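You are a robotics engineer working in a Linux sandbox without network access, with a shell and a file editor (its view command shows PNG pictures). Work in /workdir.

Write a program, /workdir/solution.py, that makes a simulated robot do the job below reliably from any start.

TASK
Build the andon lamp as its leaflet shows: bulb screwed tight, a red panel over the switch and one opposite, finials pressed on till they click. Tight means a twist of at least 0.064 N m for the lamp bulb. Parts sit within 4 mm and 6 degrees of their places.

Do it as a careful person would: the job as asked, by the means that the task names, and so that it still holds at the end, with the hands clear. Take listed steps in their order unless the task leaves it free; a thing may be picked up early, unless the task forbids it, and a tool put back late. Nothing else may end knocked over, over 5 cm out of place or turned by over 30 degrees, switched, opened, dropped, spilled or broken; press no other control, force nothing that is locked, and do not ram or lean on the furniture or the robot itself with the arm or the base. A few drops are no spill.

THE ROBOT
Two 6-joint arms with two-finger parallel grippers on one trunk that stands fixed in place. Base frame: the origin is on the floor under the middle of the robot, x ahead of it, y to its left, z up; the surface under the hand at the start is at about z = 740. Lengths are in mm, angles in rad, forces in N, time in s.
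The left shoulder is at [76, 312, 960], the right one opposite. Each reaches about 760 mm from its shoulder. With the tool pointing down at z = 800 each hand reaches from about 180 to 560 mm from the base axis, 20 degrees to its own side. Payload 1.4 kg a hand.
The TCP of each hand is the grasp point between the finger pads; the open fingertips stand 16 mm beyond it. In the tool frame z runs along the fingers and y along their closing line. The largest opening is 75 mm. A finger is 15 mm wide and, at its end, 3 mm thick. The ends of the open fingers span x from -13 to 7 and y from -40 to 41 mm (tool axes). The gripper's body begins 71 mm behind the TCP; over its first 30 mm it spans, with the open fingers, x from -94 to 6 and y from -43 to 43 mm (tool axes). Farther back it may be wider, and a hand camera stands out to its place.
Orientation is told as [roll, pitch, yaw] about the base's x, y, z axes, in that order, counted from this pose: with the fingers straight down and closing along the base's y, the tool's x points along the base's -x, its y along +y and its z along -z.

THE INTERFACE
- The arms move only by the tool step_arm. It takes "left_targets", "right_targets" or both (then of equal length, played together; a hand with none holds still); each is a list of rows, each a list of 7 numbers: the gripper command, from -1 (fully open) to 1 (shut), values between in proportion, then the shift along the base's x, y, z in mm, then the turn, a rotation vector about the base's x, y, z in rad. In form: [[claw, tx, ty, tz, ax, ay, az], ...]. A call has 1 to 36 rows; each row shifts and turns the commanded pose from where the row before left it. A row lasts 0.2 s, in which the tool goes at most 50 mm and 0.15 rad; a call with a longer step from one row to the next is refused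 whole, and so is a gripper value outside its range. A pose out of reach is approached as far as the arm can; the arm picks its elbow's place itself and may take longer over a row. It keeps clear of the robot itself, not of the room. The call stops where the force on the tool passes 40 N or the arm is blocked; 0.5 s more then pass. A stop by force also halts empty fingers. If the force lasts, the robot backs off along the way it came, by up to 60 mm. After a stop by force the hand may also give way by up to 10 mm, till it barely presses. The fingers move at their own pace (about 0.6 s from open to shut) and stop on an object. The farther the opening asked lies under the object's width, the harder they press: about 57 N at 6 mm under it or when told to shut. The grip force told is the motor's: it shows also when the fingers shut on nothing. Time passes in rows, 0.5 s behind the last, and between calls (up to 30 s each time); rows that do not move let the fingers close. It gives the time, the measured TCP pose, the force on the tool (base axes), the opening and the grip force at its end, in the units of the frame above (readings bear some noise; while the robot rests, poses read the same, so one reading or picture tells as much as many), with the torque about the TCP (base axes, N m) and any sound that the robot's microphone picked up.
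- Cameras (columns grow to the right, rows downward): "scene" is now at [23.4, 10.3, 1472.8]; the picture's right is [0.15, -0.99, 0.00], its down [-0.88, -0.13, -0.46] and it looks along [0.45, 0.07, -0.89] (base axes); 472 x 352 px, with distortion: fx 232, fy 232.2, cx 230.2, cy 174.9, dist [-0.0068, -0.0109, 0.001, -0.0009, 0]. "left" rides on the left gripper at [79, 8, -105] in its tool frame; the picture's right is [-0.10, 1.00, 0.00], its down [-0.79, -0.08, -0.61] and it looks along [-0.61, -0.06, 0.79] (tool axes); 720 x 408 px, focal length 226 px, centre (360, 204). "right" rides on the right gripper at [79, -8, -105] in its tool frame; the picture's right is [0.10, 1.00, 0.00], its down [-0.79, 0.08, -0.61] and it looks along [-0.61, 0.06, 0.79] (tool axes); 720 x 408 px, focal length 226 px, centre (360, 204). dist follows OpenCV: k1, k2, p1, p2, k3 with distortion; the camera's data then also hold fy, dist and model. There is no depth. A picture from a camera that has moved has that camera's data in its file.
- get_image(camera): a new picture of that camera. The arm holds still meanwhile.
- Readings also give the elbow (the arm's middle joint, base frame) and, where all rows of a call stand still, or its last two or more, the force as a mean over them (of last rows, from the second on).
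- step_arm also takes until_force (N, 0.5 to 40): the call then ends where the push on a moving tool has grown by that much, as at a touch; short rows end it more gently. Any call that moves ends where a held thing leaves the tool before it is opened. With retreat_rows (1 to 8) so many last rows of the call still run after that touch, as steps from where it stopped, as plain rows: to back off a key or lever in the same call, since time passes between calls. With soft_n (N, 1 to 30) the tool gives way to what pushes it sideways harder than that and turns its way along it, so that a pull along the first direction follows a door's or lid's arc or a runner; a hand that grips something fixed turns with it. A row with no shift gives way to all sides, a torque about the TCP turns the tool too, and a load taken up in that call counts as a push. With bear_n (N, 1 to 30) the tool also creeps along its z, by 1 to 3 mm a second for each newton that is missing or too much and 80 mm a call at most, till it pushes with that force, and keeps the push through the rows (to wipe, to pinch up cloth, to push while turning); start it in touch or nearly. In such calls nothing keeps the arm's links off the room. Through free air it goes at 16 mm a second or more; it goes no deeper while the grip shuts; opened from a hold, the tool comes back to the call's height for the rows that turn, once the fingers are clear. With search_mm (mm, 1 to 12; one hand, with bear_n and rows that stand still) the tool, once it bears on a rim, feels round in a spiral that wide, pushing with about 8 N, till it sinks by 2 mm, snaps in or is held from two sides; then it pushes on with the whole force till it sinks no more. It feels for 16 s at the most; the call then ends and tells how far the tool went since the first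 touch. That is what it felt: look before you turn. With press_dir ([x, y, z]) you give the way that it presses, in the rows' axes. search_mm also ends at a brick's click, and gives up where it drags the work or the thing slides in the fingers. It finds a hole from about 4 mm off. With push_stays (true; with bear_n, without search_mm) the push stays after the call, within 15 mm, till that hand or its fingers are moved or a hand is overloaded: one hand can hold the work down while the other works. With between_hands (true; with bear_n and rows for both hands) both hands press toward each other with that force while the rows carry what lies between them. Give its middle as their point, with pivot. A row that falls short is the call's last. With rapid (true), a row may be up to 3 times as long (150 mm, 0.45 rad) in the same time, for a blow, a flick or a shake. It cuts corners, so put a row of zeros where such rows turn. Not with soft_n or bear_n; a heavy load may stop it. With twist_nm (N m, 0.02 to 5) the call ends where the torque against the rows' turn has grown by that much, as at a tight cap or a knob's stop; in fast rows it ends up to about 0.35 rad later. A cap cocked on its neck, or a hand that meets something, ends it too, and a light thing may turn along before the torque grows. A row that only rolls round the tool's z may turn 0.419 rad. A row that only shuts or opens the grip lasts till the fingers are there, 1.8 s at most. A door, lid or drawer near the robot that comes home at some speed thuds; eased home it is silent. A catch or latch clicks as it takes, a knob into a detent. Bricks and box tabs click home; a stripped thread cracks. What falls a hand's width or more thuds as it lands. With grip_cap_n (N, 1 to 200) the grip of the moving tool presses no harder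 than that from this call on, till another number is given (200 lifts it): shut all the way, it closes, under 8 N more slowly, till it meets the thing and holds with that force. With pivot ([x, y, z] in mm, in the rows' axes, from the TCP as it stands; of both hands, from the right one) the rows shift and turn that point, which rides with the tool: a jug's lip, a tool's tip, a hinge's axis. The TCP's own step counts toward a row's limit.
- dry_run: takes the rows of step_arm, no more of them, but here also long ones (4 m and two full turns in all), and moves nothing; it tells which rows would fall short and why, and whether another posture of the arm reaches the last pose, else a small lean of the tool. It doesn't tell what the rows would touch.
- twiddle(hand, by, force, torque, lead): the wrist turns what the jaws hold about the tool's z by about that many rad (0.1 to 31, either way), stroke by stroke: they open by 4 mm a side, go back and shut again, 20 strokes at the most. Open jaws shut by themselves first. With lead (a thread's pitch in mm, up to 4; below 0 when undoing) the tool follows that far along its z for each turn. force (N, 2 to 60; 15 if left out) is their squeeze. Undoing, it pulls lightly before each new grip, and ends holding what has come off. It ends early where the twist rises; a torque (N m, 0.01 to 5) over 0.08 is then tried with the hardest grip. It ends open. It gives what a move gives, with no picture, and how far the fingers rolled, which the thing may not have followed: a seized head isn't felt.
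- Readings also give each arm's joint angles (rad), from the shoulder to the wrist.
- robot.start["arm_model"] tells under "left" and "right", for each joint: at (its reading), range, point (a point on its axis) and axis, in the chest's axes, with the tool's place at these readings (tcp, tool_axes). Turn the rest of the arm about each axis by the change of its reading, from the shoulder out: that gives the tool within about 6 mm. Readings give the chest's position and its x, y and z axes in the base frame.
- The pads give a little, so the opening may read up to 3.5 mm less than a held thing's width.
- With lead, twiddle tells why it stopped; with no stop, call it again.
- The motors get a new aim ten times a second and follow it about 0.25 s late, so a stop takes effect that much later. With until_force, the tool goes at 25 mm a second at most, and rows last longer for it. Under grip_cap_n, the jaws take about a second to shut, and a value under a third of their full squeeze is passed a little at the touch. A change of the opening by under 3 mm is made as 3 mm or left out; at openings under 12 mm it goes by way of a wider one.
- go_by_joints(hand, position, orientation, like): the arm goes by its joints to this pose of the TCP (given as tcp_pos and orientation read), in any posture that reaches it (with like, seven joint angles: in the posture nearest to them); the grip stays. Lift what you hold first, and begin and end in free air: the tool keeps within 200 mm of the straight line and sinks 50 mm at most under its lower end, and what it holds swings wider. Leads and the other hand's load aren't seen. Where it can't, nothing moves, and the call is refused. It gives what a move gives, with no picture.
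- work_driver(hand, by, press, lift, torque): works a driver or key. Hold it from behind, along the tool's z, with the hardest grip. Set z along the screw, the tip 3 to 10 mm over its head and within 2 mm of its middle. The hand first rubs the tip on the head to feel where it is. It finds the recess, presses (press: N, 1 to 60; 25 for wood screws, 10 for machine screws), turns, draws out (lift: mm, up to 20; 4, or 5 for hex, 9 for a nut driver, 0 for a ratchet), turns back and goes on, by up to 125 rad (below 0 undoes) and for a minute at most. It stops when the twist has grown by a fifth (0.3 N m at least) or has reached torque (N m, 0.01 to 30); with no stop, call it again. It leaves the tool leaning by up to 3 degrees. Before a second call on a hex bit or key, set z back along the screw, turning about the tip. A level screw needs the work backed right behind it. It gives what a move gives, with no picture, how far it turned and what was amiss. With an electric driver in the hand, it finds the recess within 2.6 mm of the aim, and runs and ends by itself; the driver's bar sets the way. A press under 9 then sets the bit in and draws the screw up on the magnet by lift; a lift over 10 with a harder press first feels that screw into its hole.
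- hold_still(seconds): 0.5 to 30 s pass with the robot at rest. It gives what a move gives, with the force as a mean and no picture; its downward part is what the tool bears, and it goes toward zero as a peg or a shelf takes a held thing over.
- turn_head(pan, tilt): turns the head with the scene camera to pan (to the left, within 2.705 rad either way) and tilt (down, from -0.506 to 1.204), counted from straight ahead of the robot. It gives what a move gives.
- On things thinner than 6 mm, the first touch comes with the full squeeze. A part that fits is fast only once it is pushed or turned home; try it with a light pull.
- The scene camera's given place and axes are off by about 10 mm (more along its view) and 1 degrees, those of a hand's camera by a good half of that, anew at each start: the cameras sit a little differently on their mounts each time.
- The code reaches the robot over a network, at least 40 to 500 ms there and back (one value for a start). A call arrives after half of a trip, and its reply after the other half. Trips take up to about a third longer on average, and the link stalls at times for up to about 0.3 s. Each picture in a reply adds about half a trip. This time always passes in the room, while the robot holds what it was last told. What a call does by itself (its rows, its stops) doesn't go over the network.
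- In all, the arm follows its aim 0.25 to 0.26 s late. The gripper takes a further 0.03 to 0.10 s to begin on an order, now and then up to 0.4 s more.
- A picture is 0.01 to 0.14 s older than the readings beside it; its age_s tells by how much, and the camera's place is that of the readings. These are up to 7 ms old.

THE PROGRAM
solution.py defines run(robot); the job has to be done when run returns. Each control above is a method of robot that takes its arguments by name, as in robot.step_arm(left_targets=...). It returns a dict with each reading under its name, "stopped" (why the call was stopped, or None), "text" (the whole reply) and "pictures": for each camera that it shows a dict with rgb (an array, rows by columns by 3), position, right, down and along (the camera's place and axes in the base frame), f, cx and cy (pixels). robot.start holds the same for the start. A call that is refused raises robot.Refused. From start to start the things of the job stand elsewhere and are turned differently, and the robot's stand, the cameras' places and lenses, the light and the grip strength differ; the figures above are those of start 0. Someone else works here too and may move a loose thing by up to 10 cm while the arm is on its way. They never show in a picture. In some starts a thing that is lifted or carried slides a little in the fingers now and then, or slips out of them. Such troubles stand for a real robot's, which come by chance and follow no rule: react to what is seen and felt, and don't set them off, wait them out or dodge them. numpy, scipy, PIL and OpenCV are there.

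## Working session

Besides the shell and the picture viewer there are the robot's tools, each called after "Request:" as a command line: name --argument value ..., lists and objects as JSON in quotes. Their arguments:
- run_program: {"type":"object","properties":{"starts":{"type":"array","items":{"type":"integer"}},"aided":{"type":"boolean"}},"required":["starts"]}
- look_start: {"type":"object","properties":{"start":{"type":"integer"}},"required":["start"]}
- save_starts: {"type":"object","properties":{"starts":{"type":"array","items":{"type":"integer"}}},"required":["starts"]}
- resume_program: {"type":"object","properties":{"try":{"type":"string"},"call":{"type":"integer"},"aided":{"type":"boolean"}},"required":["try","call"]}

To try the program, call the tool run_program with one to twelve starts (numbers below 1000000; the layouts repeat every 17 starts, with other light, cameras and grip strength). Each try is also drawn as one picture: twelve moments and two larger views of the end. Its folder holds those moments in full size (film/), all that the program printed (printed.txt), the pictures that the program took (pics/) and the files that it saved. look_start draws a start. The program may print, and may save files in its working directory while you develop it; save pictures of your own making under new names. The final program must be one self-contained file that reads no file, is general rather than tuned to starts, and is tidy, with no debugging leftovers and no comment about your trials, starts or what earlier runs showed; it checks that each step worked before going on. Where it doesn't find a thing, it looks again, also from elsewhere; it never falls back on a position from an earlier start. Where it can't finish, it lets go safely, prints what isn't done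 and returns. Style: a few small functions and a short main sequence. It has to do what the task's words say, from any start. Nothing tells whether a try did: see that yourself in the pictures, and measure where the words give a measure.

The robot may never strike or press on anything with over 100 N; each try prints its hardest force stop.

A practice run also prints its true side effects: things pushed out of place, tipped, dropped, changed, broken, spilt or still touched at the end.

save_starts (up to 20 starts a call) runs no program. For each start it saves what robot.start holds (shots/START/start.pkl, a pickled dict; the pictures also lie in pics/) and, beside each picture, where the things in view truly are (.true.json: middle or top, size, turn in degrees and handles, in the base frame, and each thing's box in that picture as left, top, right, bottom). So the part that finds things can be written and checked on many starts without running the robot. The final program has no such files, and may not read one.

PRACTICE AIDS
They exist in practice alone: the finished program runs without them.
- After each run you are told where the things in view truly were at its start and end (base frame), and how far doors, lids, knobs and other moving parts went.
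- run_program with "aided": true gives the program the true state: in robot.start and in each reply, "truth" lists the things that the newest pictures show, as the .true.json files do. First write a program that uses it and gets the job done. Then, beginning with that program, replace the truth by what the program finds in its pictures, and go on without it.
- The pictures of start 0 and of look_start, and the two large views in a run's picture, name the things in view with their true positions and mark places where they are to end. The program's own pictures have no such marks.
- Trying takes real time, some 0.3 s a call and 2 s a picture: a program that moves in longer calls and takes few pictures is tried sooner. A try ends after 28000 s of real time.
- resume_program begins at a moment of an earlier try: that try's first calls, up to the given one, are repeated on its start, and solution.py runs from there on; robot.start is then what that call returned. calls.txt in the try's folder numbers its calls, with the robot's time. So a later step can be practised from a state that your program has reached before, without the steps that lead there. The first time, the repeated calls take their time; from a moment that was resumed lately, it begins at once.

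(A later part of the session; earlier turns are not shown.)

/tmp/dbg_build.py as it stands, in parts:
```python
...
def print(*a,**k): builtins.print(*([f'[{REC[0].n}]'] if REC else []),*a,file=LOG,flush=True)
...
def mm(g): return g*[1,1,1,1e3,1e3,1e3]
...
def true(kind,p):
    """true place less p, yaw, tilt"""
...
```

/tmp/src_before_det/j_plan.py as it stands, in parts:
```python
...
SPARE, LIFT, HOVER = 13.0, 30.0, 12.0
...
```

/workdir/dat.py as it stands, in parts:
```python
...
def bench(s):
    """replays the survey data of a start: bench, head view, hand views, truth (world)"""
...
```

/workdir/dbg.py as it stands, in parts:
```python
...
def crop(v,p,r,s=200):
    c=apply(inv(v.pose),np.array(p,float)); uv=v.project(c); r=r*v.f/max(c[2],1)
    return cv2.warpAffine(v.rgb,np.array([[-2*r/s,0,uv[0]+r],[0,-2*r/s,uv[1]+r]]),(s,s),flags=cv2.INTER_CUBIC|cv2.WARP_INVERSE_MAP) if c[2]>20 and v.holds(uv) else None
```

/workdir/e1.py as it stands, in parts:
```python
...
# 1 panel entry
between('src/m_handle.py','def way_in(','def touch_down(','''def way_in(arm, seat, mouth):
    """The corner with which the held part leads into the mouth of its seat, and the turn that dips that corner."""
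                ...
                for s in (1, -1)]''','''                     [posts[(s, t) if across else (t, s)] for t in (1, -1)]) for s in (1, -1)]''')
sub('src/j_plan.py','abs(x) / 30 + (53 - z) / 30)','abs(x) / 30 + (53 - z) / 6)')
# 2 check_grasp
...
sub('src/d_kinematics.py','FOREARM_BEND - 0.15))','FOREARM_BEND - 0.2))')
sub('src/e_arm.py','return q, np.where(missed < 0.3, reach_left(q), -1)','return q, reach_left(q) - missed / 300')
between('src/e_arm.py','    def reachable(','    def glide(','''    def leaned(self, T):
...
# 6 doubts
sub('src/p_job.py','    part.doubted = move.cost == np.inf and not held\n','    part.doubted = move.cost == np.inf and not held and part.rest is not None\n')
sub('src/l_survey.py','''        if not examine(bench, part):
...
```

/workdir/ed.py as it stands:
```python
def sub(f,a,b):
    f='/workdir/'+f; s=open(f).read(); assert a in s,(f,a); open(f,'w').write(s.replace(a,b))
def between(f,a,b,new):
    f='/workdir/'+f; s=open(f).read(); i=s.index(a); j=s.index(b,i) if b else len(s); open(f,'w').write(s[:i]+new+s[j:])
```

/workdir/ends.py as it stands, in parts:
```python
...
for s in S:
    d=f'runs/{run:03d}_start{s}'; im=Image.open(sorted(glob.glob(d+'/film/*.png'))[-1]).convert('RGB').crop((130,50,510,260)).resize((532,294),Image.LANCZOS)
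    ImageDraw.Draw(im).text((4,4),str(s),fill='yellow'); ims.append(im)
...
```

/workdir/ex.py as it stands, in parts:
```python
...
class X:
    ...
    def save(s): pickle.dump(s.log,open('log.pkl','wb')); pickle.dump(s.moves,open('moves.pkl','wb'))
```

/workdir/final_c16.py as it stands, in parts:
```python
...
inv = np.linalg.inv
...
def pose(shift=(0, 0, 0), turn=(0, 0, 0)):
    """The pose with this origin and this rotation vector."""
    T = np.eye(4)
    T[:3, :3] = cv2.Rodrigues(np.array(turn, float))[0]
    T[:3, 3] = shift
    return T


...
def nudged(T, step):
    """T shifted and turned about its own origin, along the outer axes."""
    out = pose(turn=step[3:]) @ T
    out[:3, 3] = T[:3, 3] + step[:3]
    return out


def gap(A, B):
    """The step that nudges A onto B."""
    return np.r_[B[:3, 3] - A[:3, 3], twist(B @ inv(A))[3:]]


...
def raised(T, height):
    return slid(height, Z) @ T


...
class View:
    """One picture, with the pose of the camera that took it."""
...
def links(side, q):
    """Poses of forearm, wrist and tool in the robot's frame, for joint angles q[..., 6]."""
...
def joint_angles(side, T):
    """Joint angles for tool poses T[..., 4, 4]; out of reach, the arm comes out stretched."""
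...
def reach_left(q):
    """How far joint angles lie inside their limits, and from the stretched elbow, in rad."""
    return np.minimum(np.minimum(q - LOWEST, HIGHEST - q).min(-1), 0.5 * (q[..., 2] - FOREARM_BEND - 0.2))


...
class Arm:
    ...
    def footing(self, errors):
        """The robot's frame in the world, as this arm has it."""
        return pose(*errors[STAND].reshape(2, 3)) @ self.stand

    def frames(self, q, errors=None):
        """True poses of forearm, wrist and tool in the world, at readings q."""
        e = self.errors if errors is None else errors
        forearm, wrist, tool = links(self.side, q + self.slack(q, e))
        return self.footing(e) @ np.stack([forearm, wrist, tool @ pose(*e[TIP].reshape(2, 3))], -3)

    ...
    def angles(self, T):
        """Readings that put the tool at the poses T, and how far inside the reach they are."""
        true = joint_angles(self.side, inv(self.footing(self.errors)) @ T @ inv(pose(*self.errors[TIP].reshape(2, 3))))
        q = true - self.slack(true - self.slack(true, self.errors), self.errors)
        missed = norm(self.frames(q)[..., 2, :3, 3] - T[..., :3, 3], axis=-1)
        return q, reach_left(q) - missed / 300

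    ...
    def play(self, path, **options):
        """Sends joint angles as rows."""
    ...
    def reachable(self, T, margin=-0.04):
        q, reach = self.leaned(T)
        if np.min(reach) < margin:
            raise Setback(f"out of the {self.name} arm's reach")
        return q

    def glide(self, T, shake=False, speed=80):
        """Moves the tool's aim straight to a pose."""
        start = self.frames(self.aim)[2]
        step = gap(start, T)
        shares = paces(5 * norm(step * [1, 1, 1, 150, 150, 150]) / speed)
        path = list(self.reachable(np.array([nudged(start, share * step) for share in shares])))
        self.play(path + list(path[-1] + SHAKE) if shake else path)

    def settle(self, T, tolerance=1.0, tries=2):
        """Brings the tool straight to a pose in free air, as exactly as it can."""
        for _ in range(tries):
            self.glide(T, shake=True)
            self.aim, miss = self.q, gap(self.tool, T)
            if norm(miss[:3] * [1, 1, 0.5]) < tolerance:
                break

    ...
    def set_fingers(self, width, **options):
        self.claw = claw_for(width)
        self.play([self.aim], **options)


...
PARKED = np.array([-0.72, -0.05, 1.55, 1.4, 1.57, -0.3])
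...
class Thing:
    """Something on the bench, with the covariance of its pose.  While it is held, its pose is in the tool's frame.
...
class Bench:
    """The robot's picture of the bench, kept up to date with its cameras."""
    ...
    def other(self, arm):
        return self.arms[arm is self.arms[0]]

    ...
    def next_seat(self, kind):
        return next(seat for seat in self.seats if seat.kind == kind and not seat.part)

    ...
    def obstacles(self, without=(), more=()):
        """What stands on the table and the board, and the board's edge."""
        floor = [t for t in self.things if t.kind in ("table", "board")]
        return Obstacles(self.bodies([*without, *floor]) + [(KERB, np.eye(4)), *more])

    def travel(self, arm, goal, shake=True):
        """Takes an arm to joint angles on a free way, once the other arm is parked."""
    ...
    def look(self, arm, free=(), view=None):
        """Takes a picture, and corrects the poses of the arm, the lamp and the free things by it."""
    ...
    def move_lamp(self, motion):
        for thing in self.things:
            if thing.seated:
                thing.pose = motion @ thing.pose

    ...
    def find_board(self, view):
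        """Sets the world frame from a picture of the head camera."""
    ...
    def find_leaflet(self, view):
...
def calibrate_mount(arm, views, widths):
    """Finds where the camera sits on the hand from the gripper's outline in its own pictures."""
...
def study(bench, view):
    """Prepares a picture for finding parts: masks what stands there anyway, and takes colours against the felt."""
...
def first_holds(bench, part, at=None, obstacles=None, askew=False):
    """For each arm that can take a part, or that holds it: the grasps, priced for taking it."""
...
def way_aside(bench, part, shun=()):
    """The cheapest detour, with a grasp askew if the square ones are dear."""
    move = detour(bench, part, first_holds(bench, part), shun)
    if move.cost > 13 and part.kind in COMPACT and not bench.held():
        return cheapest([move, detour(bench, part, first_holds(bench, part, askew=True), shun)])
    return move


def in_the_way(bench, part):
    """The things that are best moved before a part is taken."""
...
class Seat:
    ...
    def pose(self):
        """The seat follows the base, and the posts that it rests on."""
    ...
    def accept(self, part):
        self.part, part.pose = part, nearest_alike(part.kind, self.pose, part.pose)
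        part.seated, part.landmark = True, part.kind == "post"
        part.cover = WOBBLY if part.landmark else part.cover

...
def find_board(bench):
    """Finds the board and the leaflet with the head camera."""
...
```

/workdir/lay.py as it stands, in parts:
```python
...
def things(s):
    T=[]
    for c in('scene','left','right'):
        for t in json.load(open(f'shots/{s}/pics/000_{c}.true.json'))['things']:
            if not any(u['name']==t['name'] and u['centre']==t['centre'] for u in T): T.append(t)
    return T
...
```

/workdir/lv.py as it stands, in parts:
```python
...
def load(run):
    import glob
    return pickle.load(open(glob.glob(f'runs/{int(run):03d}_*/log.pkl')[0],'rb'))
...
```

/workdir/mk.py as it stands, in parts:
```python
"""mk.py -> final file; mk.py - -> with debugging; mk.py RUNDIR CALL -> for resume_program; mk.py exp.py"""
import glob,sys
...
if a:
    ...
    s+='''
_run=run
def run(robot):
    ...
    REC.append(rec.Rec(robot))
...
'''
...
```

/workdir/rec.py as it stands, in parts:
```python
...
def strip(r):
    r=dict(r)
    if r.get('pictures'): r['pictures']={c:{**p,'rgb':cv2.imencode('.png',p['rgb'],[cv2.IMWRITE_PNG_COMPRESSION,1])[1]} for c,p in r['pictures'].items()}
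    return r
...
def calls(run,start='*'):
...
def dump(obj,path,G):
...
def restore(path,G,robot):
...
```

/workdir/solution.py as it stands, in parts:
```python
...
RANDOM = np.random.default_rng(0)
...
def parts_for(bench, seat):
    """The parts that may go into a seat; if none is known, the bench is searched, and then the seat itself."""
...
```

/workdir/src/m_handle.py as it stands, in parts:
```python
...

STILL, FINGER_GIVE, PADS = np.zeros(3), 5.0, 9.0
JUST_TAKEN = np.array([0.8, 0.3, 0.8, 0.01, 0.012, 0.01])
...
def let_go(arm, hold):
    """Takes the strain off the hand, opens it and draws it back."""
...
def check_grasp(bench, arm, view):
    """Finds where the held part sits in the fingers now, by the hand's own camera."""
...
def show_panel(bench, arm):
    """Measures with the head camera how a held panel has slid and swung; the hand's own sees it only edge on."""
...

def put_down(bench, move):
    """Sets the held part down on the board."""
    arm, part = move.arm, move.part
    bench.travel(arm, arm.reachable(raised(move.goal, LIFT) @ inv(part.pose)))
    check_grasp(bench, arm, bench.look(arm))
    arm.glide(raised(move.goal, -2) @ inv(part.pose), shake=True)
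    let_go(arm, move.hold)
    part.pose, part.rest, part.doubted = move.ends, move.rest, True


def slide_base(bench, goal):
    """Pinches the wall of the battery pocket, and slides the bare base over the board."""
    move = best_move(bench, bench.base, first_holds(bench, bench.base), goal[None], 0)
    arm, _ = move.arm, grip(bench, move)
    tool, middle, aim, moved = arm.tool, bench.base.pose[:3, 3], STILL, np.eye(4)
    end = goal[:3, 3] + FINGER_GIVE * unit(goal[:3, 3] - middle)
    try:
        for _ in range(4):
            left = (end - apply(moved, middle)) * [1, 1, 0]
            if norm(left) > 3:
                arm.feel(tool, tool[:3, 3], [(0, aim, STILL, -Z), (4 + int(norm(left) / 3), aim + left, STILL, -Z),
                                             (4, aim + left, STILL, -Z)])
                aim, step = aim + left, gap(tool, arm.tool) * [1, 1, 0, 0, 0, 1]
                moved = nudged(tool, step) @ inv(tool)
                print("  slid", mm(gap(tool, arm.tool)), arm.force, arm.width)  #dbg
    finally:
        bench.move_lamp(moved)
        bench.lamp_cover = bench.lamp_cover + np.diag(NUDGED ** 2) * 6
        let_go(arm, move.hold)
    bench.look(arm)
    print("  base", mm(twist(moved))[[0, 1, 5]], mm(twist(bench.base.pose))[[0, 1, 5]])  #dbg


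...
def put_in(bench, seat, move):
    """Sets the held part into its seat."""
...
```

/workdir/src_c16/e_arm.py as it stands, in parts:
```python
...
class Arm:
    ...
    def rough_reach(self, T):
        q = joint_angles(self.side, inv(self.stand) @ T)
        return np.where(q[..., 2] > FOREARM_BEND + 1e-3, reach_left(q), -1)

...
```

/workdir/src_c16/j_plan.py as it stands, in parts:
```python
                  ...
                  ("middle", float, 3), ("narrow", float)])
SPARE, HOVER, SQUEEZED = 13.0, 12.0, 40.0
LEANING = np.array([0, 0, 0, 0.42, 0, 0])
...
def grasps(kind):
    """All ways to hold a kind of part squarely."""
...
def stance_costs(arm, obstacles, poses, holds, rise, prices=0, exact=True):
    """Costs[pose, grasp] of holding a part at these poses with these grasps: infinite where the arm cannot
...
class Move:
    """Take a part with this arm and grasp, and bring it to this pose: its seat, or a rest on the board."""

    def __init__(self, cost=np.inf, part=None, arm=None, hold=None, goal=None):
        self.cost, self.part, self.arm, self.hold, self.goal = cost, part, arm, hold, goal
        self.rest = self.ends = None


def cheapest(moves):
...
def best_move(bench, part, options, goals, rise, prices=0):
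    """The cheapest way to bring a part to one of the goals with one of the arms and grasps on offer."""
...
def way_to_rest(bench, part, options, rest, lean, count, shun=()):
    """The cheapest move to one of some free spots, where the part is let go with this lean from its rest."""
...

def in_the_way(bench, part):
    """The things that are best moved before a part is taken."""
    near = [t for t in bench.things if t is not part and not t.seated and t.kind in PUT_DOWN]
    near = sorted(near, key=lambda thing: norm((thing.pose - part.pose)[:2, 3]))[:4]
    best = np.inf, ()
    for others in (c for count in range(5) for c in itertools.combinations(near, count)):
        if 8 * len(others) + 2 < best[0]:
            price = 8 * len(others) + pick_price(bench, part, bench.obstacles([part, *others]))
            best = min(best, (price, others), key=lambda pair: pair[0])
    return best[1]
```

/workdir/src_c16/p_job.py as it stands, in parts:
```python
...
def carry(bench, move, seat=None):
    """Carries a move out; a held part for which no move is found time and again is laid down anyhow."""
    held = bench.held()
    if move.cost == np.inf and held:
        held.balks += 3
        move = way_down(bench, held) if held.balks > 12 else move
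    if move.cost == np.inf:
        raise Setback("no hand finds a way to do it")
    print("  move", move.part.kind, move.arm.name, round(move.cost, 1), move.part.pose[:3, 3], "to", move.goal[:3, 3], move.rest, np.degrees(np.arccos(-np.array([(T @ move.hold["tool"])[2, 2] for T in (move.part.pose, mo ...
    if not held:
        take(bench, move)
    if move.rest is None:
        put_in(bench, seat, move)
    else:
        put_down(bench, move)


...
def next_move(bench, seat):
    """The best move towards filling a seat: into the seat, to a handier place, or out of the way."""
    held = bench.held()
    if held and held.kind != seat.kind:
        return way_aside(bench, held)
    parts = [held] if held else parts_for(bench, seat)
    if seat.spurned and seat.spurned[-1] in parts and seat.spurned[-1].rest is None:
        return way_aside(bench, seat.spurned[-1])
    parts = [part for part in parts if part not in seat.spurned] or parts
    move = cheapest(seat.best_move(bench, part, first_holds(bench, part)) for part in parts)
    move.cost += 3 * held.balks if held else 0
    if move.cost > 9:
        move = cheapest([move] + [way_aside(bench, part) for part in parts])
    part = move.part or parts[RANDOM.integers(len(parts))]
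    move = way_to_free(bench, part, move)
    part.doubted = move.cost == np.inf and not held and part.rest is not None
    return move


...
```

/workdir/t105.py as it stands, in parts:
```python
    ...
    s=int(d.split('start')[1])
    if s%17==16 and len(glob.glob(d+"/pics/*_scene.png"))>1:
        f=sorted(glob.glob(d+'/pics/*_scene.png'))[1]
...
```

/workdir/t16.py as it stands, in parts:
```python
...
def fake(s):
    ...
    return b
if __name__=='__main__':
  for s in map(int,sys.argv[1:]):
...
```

```bash
cd /workdir && cat > rp.py <<'E'
"""replays the pictures of a run without calls.pkl"""
from t16 import *
from PIL import Image
def pic(f):
    p=json.load(open(f[:-4]+'.json')); p['rgb']=np.array(Image.open(f).convert('RGB')); return p
def replay(run,s,upto,width=15):
    d=glob.glob(f'runs/{run:03d}_start{s}')[0]; st=pickle.load(open(f'shots/{s%17}/start.pkl','rb')); b=Bench(types.SimpleNamespace(start=st))
    for a in b.arms:
        a.told=inv(links(a.side,a.q)[2])@View(st['pictures'][a.name]).told
        fs=sorted(glob.glob(d+f'/pics/*_{a.name}.png')); a.lens=View(pic(fs[0])); a.width=width
        calibrate_mount(a,[a.lens,View(pic(fs[1]))],[75,width]); a.q=a.aim=a.seen_at=PARKED
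    v=View(pic(sorted(glob.glob(d+'/pics/*_scene.png'))[1])); assert b.find_board(v); b.find_leaflet(v); b.overview=study(b,v)
    for f in sorted(glob.glob(d+'/pics/*t.png')):
        n=int(f.split('/')[-1][:3])
        if 6<n<=upto:
            a=b.arms['right' in f]; v=View(pic(f)); a.q=a.aim=joint_angles(a.side,v.told@inv(a.told)); b.other(a).q=PARKED; b.look(a,view=v)
    for a in b.arms: a.q=a.aim=PARKED
    return b
if __name__=='__main__':
    b=replay(38,152,70)
    for a in b.arms: print(a.errors[:12]*np.r_[1,1,1,[1e3]*9], inv(a.footing(a.errors))[:3,3])
    b.things+=[t for t in fake(16).things if t.rest is not None]
    for a in b.arms: a.robot=None
    b.robot=None; rec.dump(b,'/tmp/b152.pkl',globals())
E
OMP_NUM_THREADS=1 python rp.py; cat rec.py | head -40
```

```text
import pickle,glob,copy,time,traceback,numpy as np,cv2
def strip(r):
    r=dict(r)
    if r.get('pictures'): r['pictures']={c:{**p,'rgb':cv2.imencode('.png',p['rgb'],[cv2.IMWRITE_PNG_COMPRESSION,1])[1]} for c,p in r['pictures'].items()}
    return r
def unstrip(r):
    r=dict(r)
    if r.get('pictures'): r['pictures']={c:{**p,'rgb':cv2.imdecode(p['rgb'],1)} for c,p in r['pictures'].items()}
    return r
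class Rec:
    def __init__(s,robot):
        s.r=robot; s.start=robot.start; s.Refused=robot.Refused; s.f=open('calls.pkl','wb'); s.n=0; s.put('start',{},robot.start); s.truth=robot.start.get('truth')
    def put(s,name,k,r): pickle.dump((name,k,strip(r)),s.f); s.f.flush()
    def __getattr__(s,name):
        def call(**k):
            r=getattr(s.r,name)(**k); s.n+=1; s.put(name,k,r); s.truth=r.get('truth',s.truth); return r
        return call
def calls(run,start='*'):
    f=open(glob.glob(f'/workdir/runs/{int(run):03d}_start{start}/calls.pkl')[0],'rb'); L=[]
    try:
        while 1: L.append(pickle.load(f))
    except (EOFError,pickle.UnpicklingError): return L
class End(BaseException): pass
class Replay:
    class Refused(Exception): pass
    def __init__(s,run,upto=1e9): s.L=calls(run); s.start=unstrip(s.L[0][2]); s.n=0; s.upto=upto; s.truth=s.start.get('truth')
    def __getattr__(s,name):
        def call(**k):
            if s.n>=s.upto or s.n+1>=len(s.L): raise End()
            s.n+=1; nm,kk,r=s.L[s.n]; assert nm==name,(s.n,nm,name); s.truth=r.get('truth',s.truth); return unstrip(r)
        return call
def dump(obj,path,G):
    names={id(v):k for k,v in G.items() if isinstance(v,type) and v.__module__==G['Arm'].__module__ or isinstance(v,G['Shape'])}; names.update({id(v):'S:'+k for k,v in G['SHAPES'].items()})
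    class P(pickle.Pickler):
        def persistent_id(s,o): return "ROBOT" if isinstance(o,(Rec,Replay)) else names.get(id(o))
    with open(path,'wb') as f: P(f).dump((obj,G['RANDOM'].bit_generator.state))
def restore(path,G,robot):
    class U(pickle.Unpickler):
        def persistent_load(s,n): return robot if n=='ROBOT' else G['SHAPES'][n[2:]] if n[:2]=='S:' else G[n]
    obj,G['RANDOM'].bit_generator.state=U(open(path,'rb')).load(); return objTraceback (most recent call last):
  File "/workdir/rp.py", line 20, in <module>
    b=replay(38,152,70)
  File "/workdir/rp.py", line 12, in replay
    v=View(pic(sorted(glob.glob(d+'/pics/*_scene.png'))[1])); assert b.find_board(v); b.find_leaflet(v); b.overview=study(b,v)
                                                                                                                    ~~~~~^^^^^
  File "/workdir/src/i_detect.py", line 42, in study
    view.open, material = mask(view, view.sees(bench.bodies(bench.loose())) + view.others)
                                                                              ^^^^^^^^^^^
AttributeError: 'View' object has no attribute 'others'
```

```bash
cd /workdir && sed -i 's/b.find_leaflet(v); b.overview=study(b,v)/b.find_leaflet(v)/' rp.py && OMP_NUM_THREADS=1 python rp.py && cat > t107.py <<'E'
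from t16 import *
b=rec.restore('/tmp/b152.pkl',globals(),None)
b.move_lamp(pose(-38*X))
part=[t for t in b.things if t.kind=='finial'][0]; post=[t for t in b.things if t.kind=='post'][0]
for k in range(3):
  for wo in ([part],[part,post],[t for t in b.things if t.kind in('finial','post')],[t for t in b.things if t.kind in('finial','post','leaflet')],[t for t in b.things if t.kind in('finial','post','stands')],[t for t in b.things if t.kind in('finial','post','base')]):
    print(len(wo),wo[-1].kind,[{a.name[0]:(round(float(h['price'].min()),1),len(h)) for a,h in first_holds(b,part,None,b.obstacles(wo),askew)} for askew in (0,1)],flush=True)
  o=in_the_way(b,part); print([(t.kind,t.pose[:3,3]) for t in o])
  m=way_aside(b,post,[part]); print('post',m.cost,m.arm and m.arm.name, [(a.name,h['price'].min(),len(h)) for a,h in first_holds(b,post)])
E
OMP_NUM_THREADS=1 python t107.py
```

```text
[ 34.32 -15.73   0.44   1.55  -6.78 -20.82   4.09  -4.81   0.95  49.37   6.6   42.41] [476.07 146.81 750.77]
[ 17.25 -13.96   2.48   2.07 -10.8  -15.36  -4.31  -3.07  -0.73  -8.34  15.65  18.88] [493.19 145.09 748.68]
1 finial [{}, {}]
2 post [{}, {}]
6 finial [{}, {}]
7 finial [{'r': (4.5, 2)}, {'r': (6.5, 8)}]
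7 finial [{}, {}]
7 finial [{}, {}]
[]
post 7.829958386625769 right [('left', np.float64(1.6848654459904813), 100), ('right', np.float64(1.677593556822733), 59)]
1 finial [{}, {}]
2 post [{}, {}]
6 finial [{}, {}]
7 finial [{'r': (4.5, 2)}, {'r': (6.5, 8)}]
7 finial [{}, {}]
7 finial [{}, {}]
[]
post 7.829958386625767 right [('left', np.float64(1.6848654459904813), 100), ('right', np.float64(1.677593556822733), 59)]
1 finial [{}, {}]
2 post [{}, {}]
6 finial [{}, {}]
7 finial [{'r': (4.5, 2)}, {'r': (6.5, 8)}]
7 finial [{}, {}]
7 finial [{}, {}]
[]
post 7.829958386625767 right [('left', np.float64(1.6848654459904813), 100), ('right', np.float64(1.677593556822733), 59)]
```

```bash
cd /workdir && cat ed.py && python - <<'E'
from ed import *
sub('src/e_arm.py',"q = joint_angles(self.side, inv(self.stand) @ T)","q = joint_angles(self.side, inv(self.footing(self.errors)) @ T)")
E
grep -n "\.stand" src/*.py; sed -i 's/range(3)/range(1)/' t107.py; OMP_NUM_THREADS=1 python t107.py
```

```text
def sub(f,a,b):
    f='/workdir/'+f; s=open(f).read(); assert a in s,(f,a); open(f,'w').write(s.replace(a,b))
def between(f,a,b,new):
    f='/workdir/'+f; s=open(f).read(); i=s.index(a); j=s.index(b,i) if b else len(s); open(f,'w').write(s[:i]+new+s[j:])
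src/e_arm.py:52:        self.stand = np.eye(4)
src/e_arm.py:79:        return pose(*errors[STAND].reshape(2, 3)) @ self.stand
src/g_bench.py:170:        view.pose = self.head_error @ self.arms[0].stand @ view.told
src/g_bench.py:192:                    arm.stand = inv(upright)
1 finial [{}, {}]
2 post [{'l': (3.0, 3), 'r': (46.4, 2)}, {'l': (5.0, 30), 'r': (48.4, 2)}]
6 finial [{'l': (3.0, 3), 'r': (46.4, 2)}, {'l': (5.0, 30), 'r': (48.4, 2)}]
7 finial [{'l': (2.6, 6), 'r': (4.5, 5)}, {'l': (4.6, 54), 'r': (6.5, 38)}]
7 finial [{'l': (3.0, 3), 'r': (46.4, 2)}, {'l': (5.0, 30), 'r': (48.4, 2)}]
7 finial [{'l': (3.0, 5), 'r': (46.4, 2)}, {'l': (5.0, 32), 'r': (48.4, 2)}]
[('post', array([  75., -170.,   88.]))]
post 7.892785269873924 right [('left', np.float64(1.6848654459904813), 153), ('right', np.float64(1.677593556822733), 60)]
```

```bash
cd /workdir && python - <<'E'
from PIL import Image
d='runs/038_start157/pics/'
W=Image.new('RGB',(1500,750))
for i,n in enumerate(['367_scene','378_scene']):
    W.paste(Image.open(d+n+'.png').convert('RGB').crop((140,105,335,300)).resize((750,750),Image.BICUBIC),(750*i,0))
W.save('v/a.png')
E
cat > t108.py <<'E'
from rp import *
b=replay(38,157,95)
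for a in b.arms: print(a.errors[:12]*np.r_[1,1,1,[1e3]*9], inv(a.footing(a.errors))[:3,3])
b.things+=[t for t in fake(157%17).things if t.rest is not None]
for a in b.arms: a.robot=None
b.robot=None; rec.dump(b,'/tmp/b157.pkl',globals())
a=b.arms[0]
for n in (344,352,354,369,371,380):
    v=View(pic(f'runs/038_start157/pics/{n}_left.png')); q=joint_angles(1,v.told@inv(a.told)); T=a.frames(q)[2]; print(n,q,reach_left(q),T[:3,3],T[:3,2],np.degrees(np.arccos(-T[2,2])))
E
OMP_NUM_THREADS=1 python t108.py
```

```text
[ -4.3    2.39   4.77  -3.61 -18.95  -3.73   0.55   0.56  -0.46   2.02  35.75 -28.18] [437.68 157.7  746.14]
[ 11.18  11.77   0.2   -1.27 -13.68   6.52   1.07  -0.83  -0.18  62.88  23.37  17.78] [422.26 148.28 750.93]
344 [ 0.63  0.33  2.04  1.33  2.13 -0.74] 0.2057102766634289 [-156.52  128.53  176.99] [-0.01  0.7  -0.71] 44.74453438791242
352 [0.01 0.62 1.09 1.42 0.75 1.64] 0.11659995189898842 [ 43.55  -9.02 291.29] [-0.   -0.7  -0.71] 44.69387186032128
354 [0.01 0.67 1.   1.44 0.74 1.63] 0.09690877705940593 [ 55.93  -7.56 293.84] [ 0.01 -0.71 -0.7 ] 45.301848534311716
369 [0.01 0.62 1.1  1.41 0.75 1.64] 0.123540971948215 [ 43.21  -9.43 289.77] [-0.   -0.71 -0.71] 44.95219853477668
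371 [0.01 0.67 1.01 1.44 0.74 1.63] 0.09301523390238597 [ 54.28  -9.19 293.37] [ 0.   -0.71 -0.7 ] 45.46924375959789
380 [-0.78  0.73  1.77  0.51  0.47  0.12] 0.43566156804468126 [-14.14 296.71  90.63] [ 0.66 -0.58 -0.48] 61.62833008216399
```

View /workdir/v/a.png

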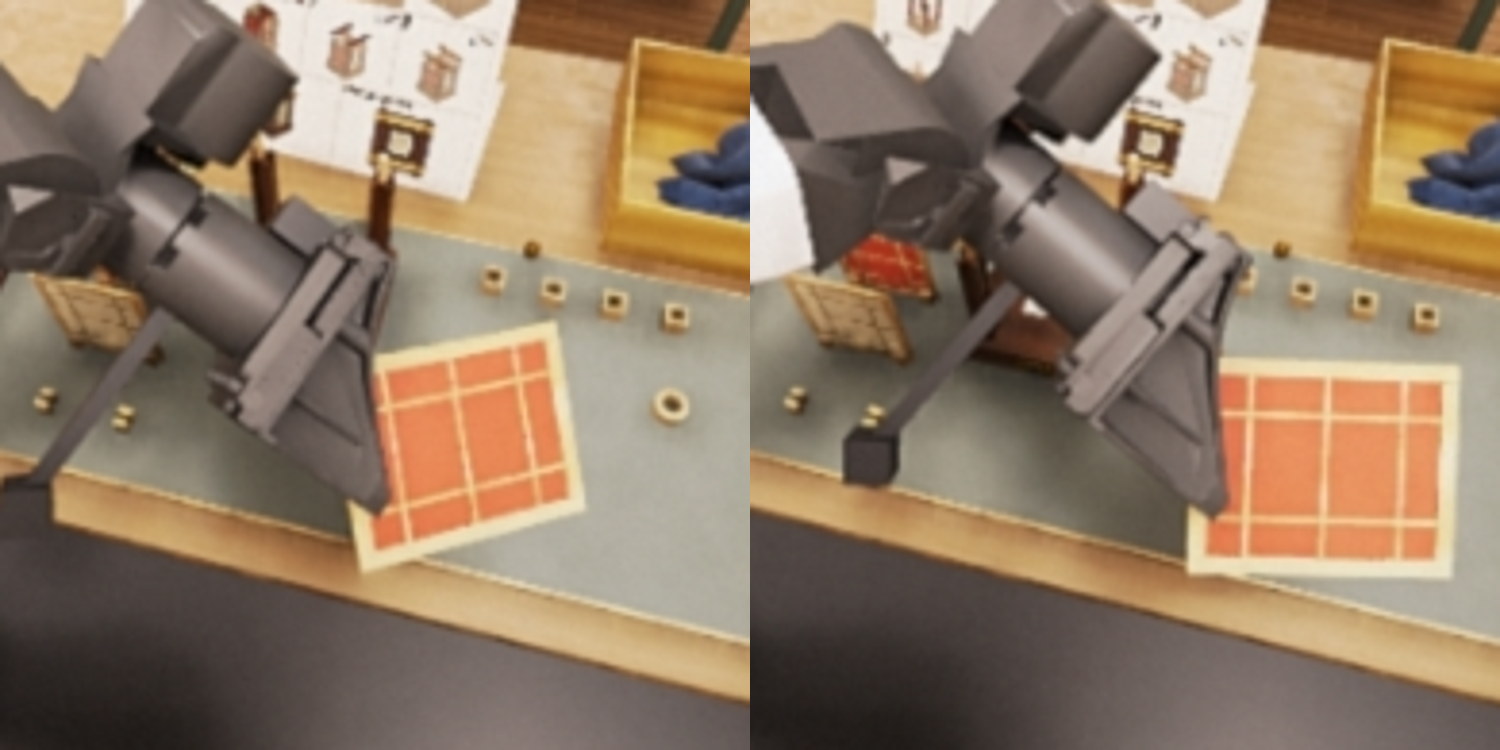

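```bash
cd /workdir && python - <<'E'
from ed import *
sub('src/j_plan.py','''    """Take a part with this arm and grasp, and bring it to this pose: its seat, or a rest on the board."""
''','''    """Take a part with this arm and grasp, and bring it to this pose: its seat, or a rest on the board.

    With a next hold, the hand goes over to that grasp there, and keeps the part.
    """
''')
sub('src/j_plan.py',"        self.rest = self.ends = None\n","        self.rest = self.ends = self.next_hold = None\n")
sub('src/j_plan.py','''def in_the_way(bench, part):''','''def way_to_regrip(bench, part):
    """A move that stands a panel on the board, where the hand can go over to a grasp that suits the seat."""
    moves, seat, options = [], bench.next_seat(part.kind), first_holds(bench, part)
    for move in (way_to_rest(bench, part, options, 0, -np.pi / 2 * X, 6) for _ in range(8)):
        if move.cost < SQUEEZED:
            move.goal = raised(move.goal, -4)
            holds = grasps(part.kind)[grasps(part.kind)["tool"][:, 1, 1] * move.hold["tool"][1, 1] > 0]
            holds["price"] = stance_costs(move.arm, bench.obstacles([part]), move.goal[None], holds, LIFT)[0]
            onward = seat.best_move(bench, part, [(move.arm, holds)])
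            move.cost, move.next_hold = move.cost + onward.cost + REGRIP, onward.hold
            moves.append(move)
    return cheapest(moves)


def in_the_way(bench, part):''')
sub('src/j_plan.py',"SPARE, HOVER, SQUEEZED = 13.0, 12.0, 40.0","SPARE, HOVER, SQUEEZED, REGRIP = 13.0, 12.0, 40.0, 9.0")
between('src/m_handle.py','def put_down(bench, move):','def slide_base','''def set_down(bench, move):
    """Lowers the held part onto the board."""
    arm, part = move.arm, move.part
    bench.travel(arm, arm.reachable(raised(move.goal, LIFT) @ inv(part.pose)))
    check_grasp(bench, arm, bench.look(arm))
    arm.glide(raised(move.goal, -2) @ inv(part.pose), shake=True)


def put_down(bench, move):
    """Leaves the held part on the board."""
    set_down(bench, move)
    let_go(move.arm, move.hold)
    move.part.pose, move.part.rest, move.part.doubted = move.ends, move.rest, True


def regrip(bench, move):
    """Stands the held panel on the board, and shifts the loosened fingers along it to the next hold."""
    set_down(bench, move)
    arm, part = move.arm, move.part
    arm.play([(arm.aim + arm.q) / 2, arm.q])
    off = gap(move.goal, arm.tool @ part.pose)
    standing = nudged(move.goal, off * [1, 1, 0, 0, 0, 1])
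    print("  standing", mm(off), arm.force, true(part.kind, standing[:3, 3]))  #dbg
    try:
        arm.set_fingers(LOOSENED)
        arm.settle(standing @ move.next_hold["tool"])
    finally:
        arm.set_fingers(0)
        off = gap(inv(move.next_hold["tool"]), inv(arm.tool) @ standing)
        part.pose = arm.taken = nudged(inv(move.next_hold["tool"]), off * [1, 0, 1, 0, 1, 0])
        part.balks, arm.approach = 0, move.next_hold["approach"]
        print("  regripped", mm(off), arm.width, arm.force, true(part.kind, (arm.tool @ part.pose)[:3, 3]))  #dbg
    show_panel(bench, arm)


''')
sub('src/m_handle.py',"STILL, FINGER_GIVE, PADS = np.zeros(3), 5.0, 9.0","STILL, FINGER_GIVE, PADS, LOOSENED = np.zeros(3), 5.0, 9.0, 14.0")
sub('src/p_job.py','''    if move.rest is None:
        put_in(bench, seat, move)
    else:
        put_down(bench, move)
''','''    if move.rest is None:
        put_in(bench, seat, move)
    else:
        (put_down if move.next_hold is None else regrip)(bench, move)
''')
sub('src/p_job.py','''        move = cheapest([move] + [way_aside(bench, part) for part in parts])
''','''        other_way = way_to_regrip if "panel" in seat.kind else way_aside
        move = cheapest([move] + [other_way(bench, part) for part in parts])
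''')
E
sed -n '/^def gap/,/^$/p;/^def nudged/,/^$/p;/^def level/,/^$/p' src/*.py
cat > t109.py <<'E'
from t16 import *
b=rec.restore('/tmp/b157.pkl',globals(),None)
b.things=[t for t in b.things if t.kind not in('battery','holder','bulb','post')]
for s in b.seats[:7]:
    t=Thing(s.kind,s.pose); b.things.append(t); s.accept(t)
seat=b.seats[7]; parts=[t for t in b.things if t.kind=='red panel']
m=cheapest(seat.best_move(b,p,first_holds(b,p)) for p in parts); arm,part=m.arm,m.part
tl=lambda T:round(np.degrees(np.arccos(-T[2,2].clip(-1,1))))
print(m.cost,arm.name,m.hold['middle'],tl(m.goal@m.hold['tool']),arm.angles(raised(m.goal,136)@m.hold['tool']))
arm.held,arm.approach,arm.width=part,m.hold['approach'],3.5
for swing in (0,.1,.17,.3,.6,.9,-.1,-.17,-.3,-.6,-.9):
    part.pose=pose([0,0,PADS],swing*Y)@pose(-PADS*Z)@inv(m.hold['tool']); t=time.time()
    d=seat.best_move(b,part,first_holds(b,part)); r=way_to_regrip(b,part)
    print(swing,round(d.cost,1),round(r.cost,1),*([r.goal[:3,3],tl(r.goal@r.hold['tool']),r.hold['tool'][:3,2],r.next_hold['tool'][:3,2],r.next_hold['middle']] if r.cost<np.inf else []),round(time.time()-t,1),flush=True)
E
OMP_NUM_THREADS=1 python t109.py
```

```text
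def nudged(T, step):
    """T shifted and turned about its own origin, along the outer axes."""
    out = pose(turn=step[3:]) @ T
    out[:3, 3] = T[:3, 3] + step[:3]
    return out

def gap(A, B):
    """The step that nudges A onto B."""
    return np.r_[B[:3, 3] - A[:3, 3], twist(B @ inv(A))[3:]]

def level(kind, rest, T):
    """The pose near T in which a part lies flat on the board or the table."""
    flat = resting(kind, rest)
    turn = T @ inv(flat)
    flat = pose([*T[:2, 3], 0], np.arctan2(turn[1, 0] - turn[0, 1], turn[0, 0] + turn[1, 1]) * Z) @ flat
    points = apply(flat, skin(SHAPES[kind], 6))
    return raised(flat, np.percentile(ground(points[points[:, 2] < 2.5]), 60))

7.717678420463862 left [16.  0. 53.] 45 (array([0.02, 0.67, 1.  , 1.45, 0.75, 1.63]), np.float64(0.08508890265855662))
0 6.5 19.6 [ -27.49 -240.54   62.  ] 45 [ 0.71 -0.   -0.71] [ 0.71  0.   -0.71] [16.  0. 53.] 4.2
0.1 inf 19.5 [ -33.24 -273.73   62.  ] 39 [ 0.63 -0.   -0.77] [ 0.71  0.   -0.71] [16.  0. 53.] 4.0
0.17 inf 19.3 [ -24.21 -232.71   62.  ] 35 [ 0.58 -0.   -0.82] [ 0.71  0.   -0.71] [16.  0. 53.] 5.7
0.3 inf 19.3 [-101.61 -219.09   62.  ] 28 [ 0.47 -0.   -0.88] [ 0.71  0.   -0.71] [16.  0. 53.] 4.9
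0.6 inf 19.4 [-121.43 -173.58   62.  ] 11 [ 0.18 -0.   -0.98] [ 0.64  0.   -0.77] [32.  0. 53.] 4.0
0.9 inf 18.5 [-36.73 266.55  62.  ] 7 [-0.11 -0.   -0.99] [-0.82  0.   -0.57] [-32.   0.  53.] 5.8
-0.1 9.1 22.8 [-131.87 -331.31   62.  ] 51 [ 0.77 -0.   -0.63] [ 0.71  0.   -0.71] [16.  0. 53.] 2.3
-0.17 8.6 22.6 [ -86.77 -299.22   62.  ] 55 [ 0.82 -0.   -0.58] [ 0.71  0.   -0.71] [16.  0. 53.] 2.8
-0.3 9.0 21.4 [ -18.4  -248.35   62.  ] 62 [ 0.88 -0.   -0.47] [ 0.71  0.   -0.71] [16.  0. 53.] 3.8
-0.6 inf inf 1.8
-0.9 inf inf 1.9
```

```bash
cd /workdir && cat > x12.py <<'E'

STOP=8
_next_move=next_move
def next_move(bench, seat):
    global first_holds
    if 'panel' in seat.kind and not getattr(seat,'forced',0):
        seat.forced=1; plain=first_holds
        def first_holds(*a,**k):
            out=[]
            for arm,h in plain(*a,**k):
                h=h[(h['price']<8)&(h['middle'][:,2]>50)]
                if len(h): out.append((arm,h[RANDOM.choice(len(h),4)]))
            return out
        try: move=cheapest(way_to_regrip(bench,p) for p in parts_for(bench,seat))
        finally: first_holds=plain
        if move.cost<40:
            print('FORCED',move.cost,move.hold['middle'],move.hold['tool'][:3,2]*10,move.next_hold['middle'],move.next_hold['tool'][:3,2]*10)
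            return move
    return _next_move(bench,seat)
E
python mk.py x12.py && cp solution.py /tmp/exp.py && (PROG=/tmp/exp.py OMP_NUM_THREADS=1 timeout 500 python -u toy.py 4 > /tmp/toy4.txt 2>&1; tail -15 /tmp/toy4.txt; grep -A14 FORCED /tmp/toy4/log.txt | cut -c1-200 | head -70)
```

```text
2687 lines
   TOY seated bulb [-0.  -0.  -7.8]
   TOY seated bulb [-0. -0. -7.]
   TOY seated post [-0.3  0.1 -4. ]
   TOY seated post [-0.1  0.2 -4. ]
   TOY seated post [ 0.1 -0.1 -4.1]
   TOY seated post [ 0.2 -0.2 -4. ]
   TOY put down red panel [-24.4 266.   62. ] fell -2
   TOY seated red panel [-0.1 -0.  -0.2]
   TOY put down red panel [-116.  -196.4   62. ] fell -2
   TOY seated red panel [ 0.1  0.1 -0.2]
   TOY put down cream panel [ -6.4 268.1  62. ] fell -2
   TOY seated cream panel [-0.2 -0.   0. ]
   TOY put down cream panel [-115.6 -182.9   62. ] fell -2
   TOY seated cream panel [-0.2  0.   0. ]
TOY END 11 of 19 t=1345
[283] FORCED 18.926509310918988 [ 0.  0. 53.] [  0.   0. -10.] [32.  0. 53.] [ 8.2  0.  -5.7]
[283]   move red panel left 18.9 [-17. 170.  62.] to [-24.4 265.9  62. ] 0 [0. 0.] 4.0
[286]   seen 0.83 264 [ 0.3 -0.  -0.  -0.  -3.4  0.3]
[287]   at grasp [-0. -0. -0.  0. -0.  0.] [0 0 0] 
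[288]   shut 3.0629480743922244 4.0 0 [-0. -0. -0.  0. -0.  0.] [0 0 0]
[291]   grasp False 0.77 0.8 216 [ 0.1  0.1 -0.1  3.7  0.1 -1.1] [ 0.3  0.1 -1.3  4.6  1.  -0.8]
[293]   standing [-0. -0. -2. -0. -0.  0.] [0 0 0] 
[296]   regripped [-0.  0.  0. -0. -0.  0.] 3.0516439272625018 [0 0 0] 
[300]   shown [ 0.4  0.1 -0.4 -0.6 -0.3 -0.2  0.2  0.1 -0.1] [0.77, 0.78, 0.77, 0.77, 0.77]
[300]   move red panel left 4.3 [62.1  0.  12.3] to [55.   0.  97.8] None [180.  55.] 3.0
[302]   grasp False 0.69 0.69 503 [-0.1 -0.1  0.3  0.5 -0.2  0.8] [-0.1 -0.1  0.3  0.1 -0.2  0.7]
[302]   over 0.48 (np.float64(0.58), 272) [13.9  0.1 -0.3 -0.4  0.5 -1.6] lamp [0.  0.  0.2] seat [-0.1 -0. ] [0.0, 0.63] 
[304]   grasp False 0.7 0.7 509 [-0.1 -0.1  0.3  0.5 -0.3  0.7] [-0.1 -0.1  0.3  0.2 -0.   0.8]
[304]   over 0.5 (np.float64(0.58), 226) [ 0.1  0.1 -0.  -0.2  0.3  1.5] lamp [0.  0.  0.3] seat [0. 0.] [0.0, 0.6] 
[305]   near [ 0.  0. -0. -0. -0. -0.] [ 0.  -1.3  0. ]
--
[339] FORCED 14.833023437682801 [ 0.  0. 53.] [ -0.9   0.  -10. ] [-16.   0.  53.] [-6.4  0.  -7.7]
[339]   move red panel left 14.8 [-157.  170.   62.] to [-116.  -196.3   62. ] 0 [5. 5.] 4.0
[341]   seen 0.8 271 [ 0.  -0.1  0.  -0.2 -0.8 -0.5]
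[342]   at grasp [-0. -0. -0. -0. -0. -0.] [0 0 0] 
[343]   shut 3.046728220285555 4.0 0 [-0. -0. -0. -0. -0. -0.] [0 0 0]
[347]   grasp False 0.74 0.74 233 [-0.   0.  -0.1  0.6 -0.4  0.7] [ 0.2 -0.1 -1.2  1.4  0.2  1.4]
[349]   standing [-0.  0. -2. -0. -0.  0.] [0 0 0] 
[352]   regripped [-0. -0.  0. -0.  0.  0.] 3.0477780275750694 [0 0 0] 
[355]   shown [-0.1  0.  -0.8 -0.7 -0.5 -1.1  0.3  0.1 -1.5] [0.75, 0.75, 0.75, 0.74, 0.75]
[355]   move red panel left 1.3 [46.2  0.  38.4] to [-55.   -0.   97.8] None [180.  40.] 3.0
[357]   grasp False 0.76 0.76 474 [-0.   0.  -0.  -0.   0.2 -0.3] [-0.  -0.  -0.   0.2  0.1 -0.3]
[357]   over 0.58 (np.float64(0.77), 402) [-14.   -0.1   0.   -0.2  -0.   -0.3] lamp [ 0.  -0.  -0.2] seat [-0.  -0.1] [0.0, 0.69] 
[359]   grasp False 0.7 0.7 415 [-0.   0.  -0.  -0.1  0.3 -0.5] [-0.  -0.  -0.1  0.3  0.2 -0.6]
[359]   over 0.58 (np.float64(0.76), 431) [ 0.1 -0.   0.   0.1 -0.4  0.7] lamp [ 0.  -0.  -0.2] seat [-0. -0.] [0.0, 0.75] 
[360]   near [ 0. -0. -0. -0. -0. -0.] [-0.  -1.3 -0. ]
--
[394] FORCED 14.329895716456804 [-32.   0.  53.] [  0.   0. -10.] [ 0.  0. 53.] [ 3.4  0.  -9.4]
[394]   move cream panel left 14.3 [-87. 170.  62.] to [ -6.5 268.2  62. ] 0 [0. 0.] 4.0
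[397]   seen 0.82 235 [-0.1 -0.1  0.   0.2  1.6  0.1]
[398]   at grasp [-0. -0. -0. -0. -0.  0.] [0 0 0] 
[399]   shut 3.0418726908995435 4.0 0 [-0. -0. -0. -0. -0.  0.] [0 0 0]
[402]   grasp False 0.59 0.57 88 [ 0.  -0.  -0.  -0.2  0.1  0.6] [ 0.1 -0.  -0.2 -0.3  0.2  0.7]
[404]   standing [-0. -0. -2. -0. -0.  0.] [0 0 0] 
[407]   regripped [-0.  0. -0. -0.  0.  0.] 3.0483487659761295 [0 0 0] 
[410]   shown [ 0.1 -0.4 -3.5 -0.7 -0.4 -0.5  0.2  0.3 -0.9] [0.4, 0.4, 0.4, 0.4, 0.4]
[410]   move cream panel left 0.7 [18.1  0.  57.8] to [ 0.  55.  97.8] None [180.  20.] 3.0
[412]   grasp False 0.7 0.69 247 [ 0.   0.   0.   1.  -0.1  0.6] [ 0.1  0.1 -0.1  1.   0.   0.9]
[412]   over 0.69 (np.float64(0.81), 1503) [-0.  14.  -0.1 -0.9  0.4 -0.8] lamp [-0.  -0.  -0.2] seat [ 0. -0.] [0.84, 0.79] 
[414]   grasp False 0.72 0.72 258 [-0.   0.   0.   0.4  0.1  0.5] [ 0.   0.  -0.1  0.4  0.3  1.1]
[414]   over 0.67 (np.float64(0.81), 1472) [ 0.1  0.1 -0.   0.5 -0.3  1.5] lamp [ 0.  -0.  -0.1] seat [-0.   0.1] [0.72, 0.81] 
[415]   near [ 0. -0. -0. -0. -0. -0.] [1.3 0.  0. ]
--
[447] FORCED 13.828082522580342 [ 0.  0. 53.] [-2.6  0.  -9.7] [ 0.  0. 53.] [-4.2  0.  -9.1]
[447]   move cream panel left 13.8 [ 53. 170.  62.] to [-115.6 -182.9   62. ] 0 [15. 15.] 4.0
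[449]   seen 0.63 221 [ 0.1  0.   0.  -0.2 -1.9 -0.9]
[450]   at grasp [-0. -0. -0.  0. -0. -0.] [0 0 0] 
[451]   shut 3.0563166823509533 4.0 0 [-0. -0. -0.  0. -0. -0.] [0 0 0]
[455]   grasp False 0.61 0.61 183 [-0.1  0.   0.1 -1.1  0.   0.5] [-0.1  0.   0.1 -1.3  0.1  1. ]
[457]   standing [-0.  0. -2. -0.  0. -0.] [0 0 0] 
[460]   regripped [-0. -0. -0. -0.  0.  0.] 3.0427516783289406 [0 0 0] 
[463]   shown [-0.  -0.5 -2.7 -0.5 -0.5 -1.  -0.7  0.  -0.5] [0.28, 0.28, 0.28, 0.28, 0.29]
[463]   move cream panel left 0.8 [22.4 -0.  56. ] to [ -0.  -55.   97.8] None [180.  25.] 3.0
[465]   grasp False 0.67 0.66 223 [ 0.   0.  -0.   0.5 -0.1 -0.2] [ 0.1  0.  -0.2  0.6  0.3  0.3]
[465]   over 0.61 (np.float64(0.79), 1022) [ -0.1 -13.8   0.   -0.5   0.1   3.4] lamp [ 0.1 -0.  -1. ] seat [-0.1  0.3] [0.76, 0.55] 
[467]   grasp False 0.72 0.72 237 [ 0.   0.  -0.   0.6 -0.3 -0.6] [ 0.1 -0.  -0.2  0.6  0.2 -0.3]
[467]   over 0.62 (np.float64(0.81), 1113) [ 0.  -0.1 -0.  -0.1  0.3 -2.7] lamp [ 0.1 -0.  -1.1] seat [-0.   0.1] [0.71, 0.71] 
[468]   near [ 0. -0. -0. -0. -0.  0.] [ 1.3  0.  -0. ]
```

Request:
run_program --starts '[152,157]' --aided true

```text
start 152: the program ran to its end; ended at 1820 s after 491 calls; force stops 0; side effects: none; picture: runs/039_start152/film.png
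truly, at the start (base frame, mm): battery pack middle [429.0, -64.0, 759.0], turned -109.0 degrees; bulb holder middle [296.0, 20.0, 766.0], turned 50.0 degrees; lamp post middle [565.0, -20.0, 839.0], turned -90.0 degrees; red lamp panel middle [333.0, 320.0, 813.0], turned -90.0 degrees; plain rail middle [440.0, 425.0, 756.0], turned 0.0 degrees; lamp post middle [565.0, -80.0, 839.0], turned -90.0 degrees; cream lamp panel middle [403.0, 320.0, 813.0], turned -90.0 degrees; plain rail middle [440.0, 470.0, 756.0], turned 0.0 degrees; lamp post middle [565.0, -140.0, 839.0], turned -90.0 degrees; red lamp panel middle [473.0, 320.0, 813.0], turned -90.0 degrees; lipped rail middle [503.0, 560.0, 762.0], turned -53.0 degrees; lamp post middle [565.0, -200.0, 839.0], turned -90.0 degrees; cream lamp panel middle [543.0, 320.0, 813.0], turned -90.0 degrees; lipped rail middle [404.0, 650.0, 751.0], turned 180.0 degrees; lamp bulb middle [320.0, -185.0, 767.0], turned 175.0 degrees; brass finial middle [642.0, 12.0, 749.0], turned 15.0 degrees
truly, at the end (base frame, mm): lamp post middle [396.0, 96.0, 855.0], turned 1.0 degrees; red lamp panel middle [505.0, 154.0, 849.0], turned 92.0 degrees; plain rail middle [440.0, 425.0, 756.0], turned 0.0 degrees; lamp post middle [503.0, 209.0, 855.0], turned -89.0 degrees; cream lamp panel middle [448.0, 207.0, 849.0], turned -178.0 degrees; plain rail middle [440.0, 470.0, 756.0], turned 0.0 degrees; lamp post middle [506.0, 98.0, 855.0], turned -89.0 degrees; red lamp panel middle [395.0, 150.0, 849.0], turned 91.0 degrees; lipped rail middle [503.0, 560.0, 762.0], turned -53.0 degrees; lamp post middle [393.0, 206.0, 855.0], turned 1.0 degrees; cream lamp panel middle [450.0, 97.0, 849.0], turned 1.0 degrees; lamp bulb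 middle [450.0, 152.0, 822.0], turned -165.0 degrees; brass finial middle [376.0, -29.0, 760.0], turned -53.0 degrees; brass finial middle [315.0, -100.0, 760.0], turned -131.0 degrees; brass finial middle [530.0, 55.0, 760.0], turned -159.0 degrees; brass finial middle [450.0, -268.0, 760.0], turned -155.0 degrees

start 157: the program ran to its end; ended at 1555 s after 435 calls; force stops 0; side effects: none; picture: runs/039_start157/film.png
truly, at the start (base frame, mm): battery pack middle [310.0, 202.0, 759.0], turned -76.0 degrees; bulb holder middle [264.0, 124.0, 766.0], turned -44.0 degrees; lamp post middle [515.0, -20.0, 839.0], turned -90.0 degrees; red lamp panel middle [283.0, 320.0, 813.0], turned -90.0 degrees; plain rail middle [257.0, 499.0, 756.0], turned 81.0 degrees; lamp post middle [515.0, -80.0, 839.0], turned -90.0 degrees; cream lamp panel middle [353.0, 320.0, 813.0], turned -90.0 degrees; plain rail middle [390.0, 470.0, 756.0], turned 0.0 degrees; lamp post middle [515.0, -140.0, 839.0], turned -90.0 degrees; red lamp panel middle [423.0, 320.0, 813.0], turned -90.0 degrees; lipped rail middle [390.0, 515.0, 762.0], turned 0.0 degrees; lamp post middle [515.0, -200.0, 839.0], turned -90.0 degrees; cream lamp panel middle [493.0, 320.0, 813.0], turned -90.0 degrees; lipped rail middle [422.0, 626.0, 749.0], turned 17.0 degrees; lamp bulb middle [276.0, -138.0, 767.0], turned -79.0 degrees; brass finial middle [565.0, -54.0, 760.0], turned -29.0 degrees
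truly, at the end (base frame, mm): lamp post middle [495.0, 206.0, 855.0], turned -90.0 degrees; red lamp panel middle [385.0, 151.0, 849.0], turned 90.0 degrees; plain rail middle [257.0, 499.0, 756.0], turned 81.0 degrees; lamp post middle [385.0, 96.0, 855.0], turned 0.0 degrees; cream lamp panel middle [440.0, 205.0, 849.0], turned 180.0 degrees; plain rail middle [390.0, 470.0, 756.0], turned 0.0 degrees; lamp post middle [385.0, 206.0, 855.0], turned -90.0 degrees; red lamp panel middle [495.0, 151.0, 849.0], turned 91.0 degrees; lipped rail middle [390.0, 515.0, 762.0], turned 0.0 degrees; lamp post middle [495.0, 96.0, 855.0], turned -180.0 degrees; cream lamp panel middle [441.0, 96.0, 849.0], turned 0.0 degrees; lipped rail middle [422.0, 626.0, 749.0], turned 17.0 degrees; brass finial middle [565.0, -54.0, 760.0], turned -29.0 degrees; brass finial middle [428.0, -6.0, 760.0], turned 49.0 degrees; brass finial middle [414.0, -70.0, 760.0], turned -139.0 degrees; brass finial middle [468.0, -292.0, 760.0], turned 114.0 degrees
```

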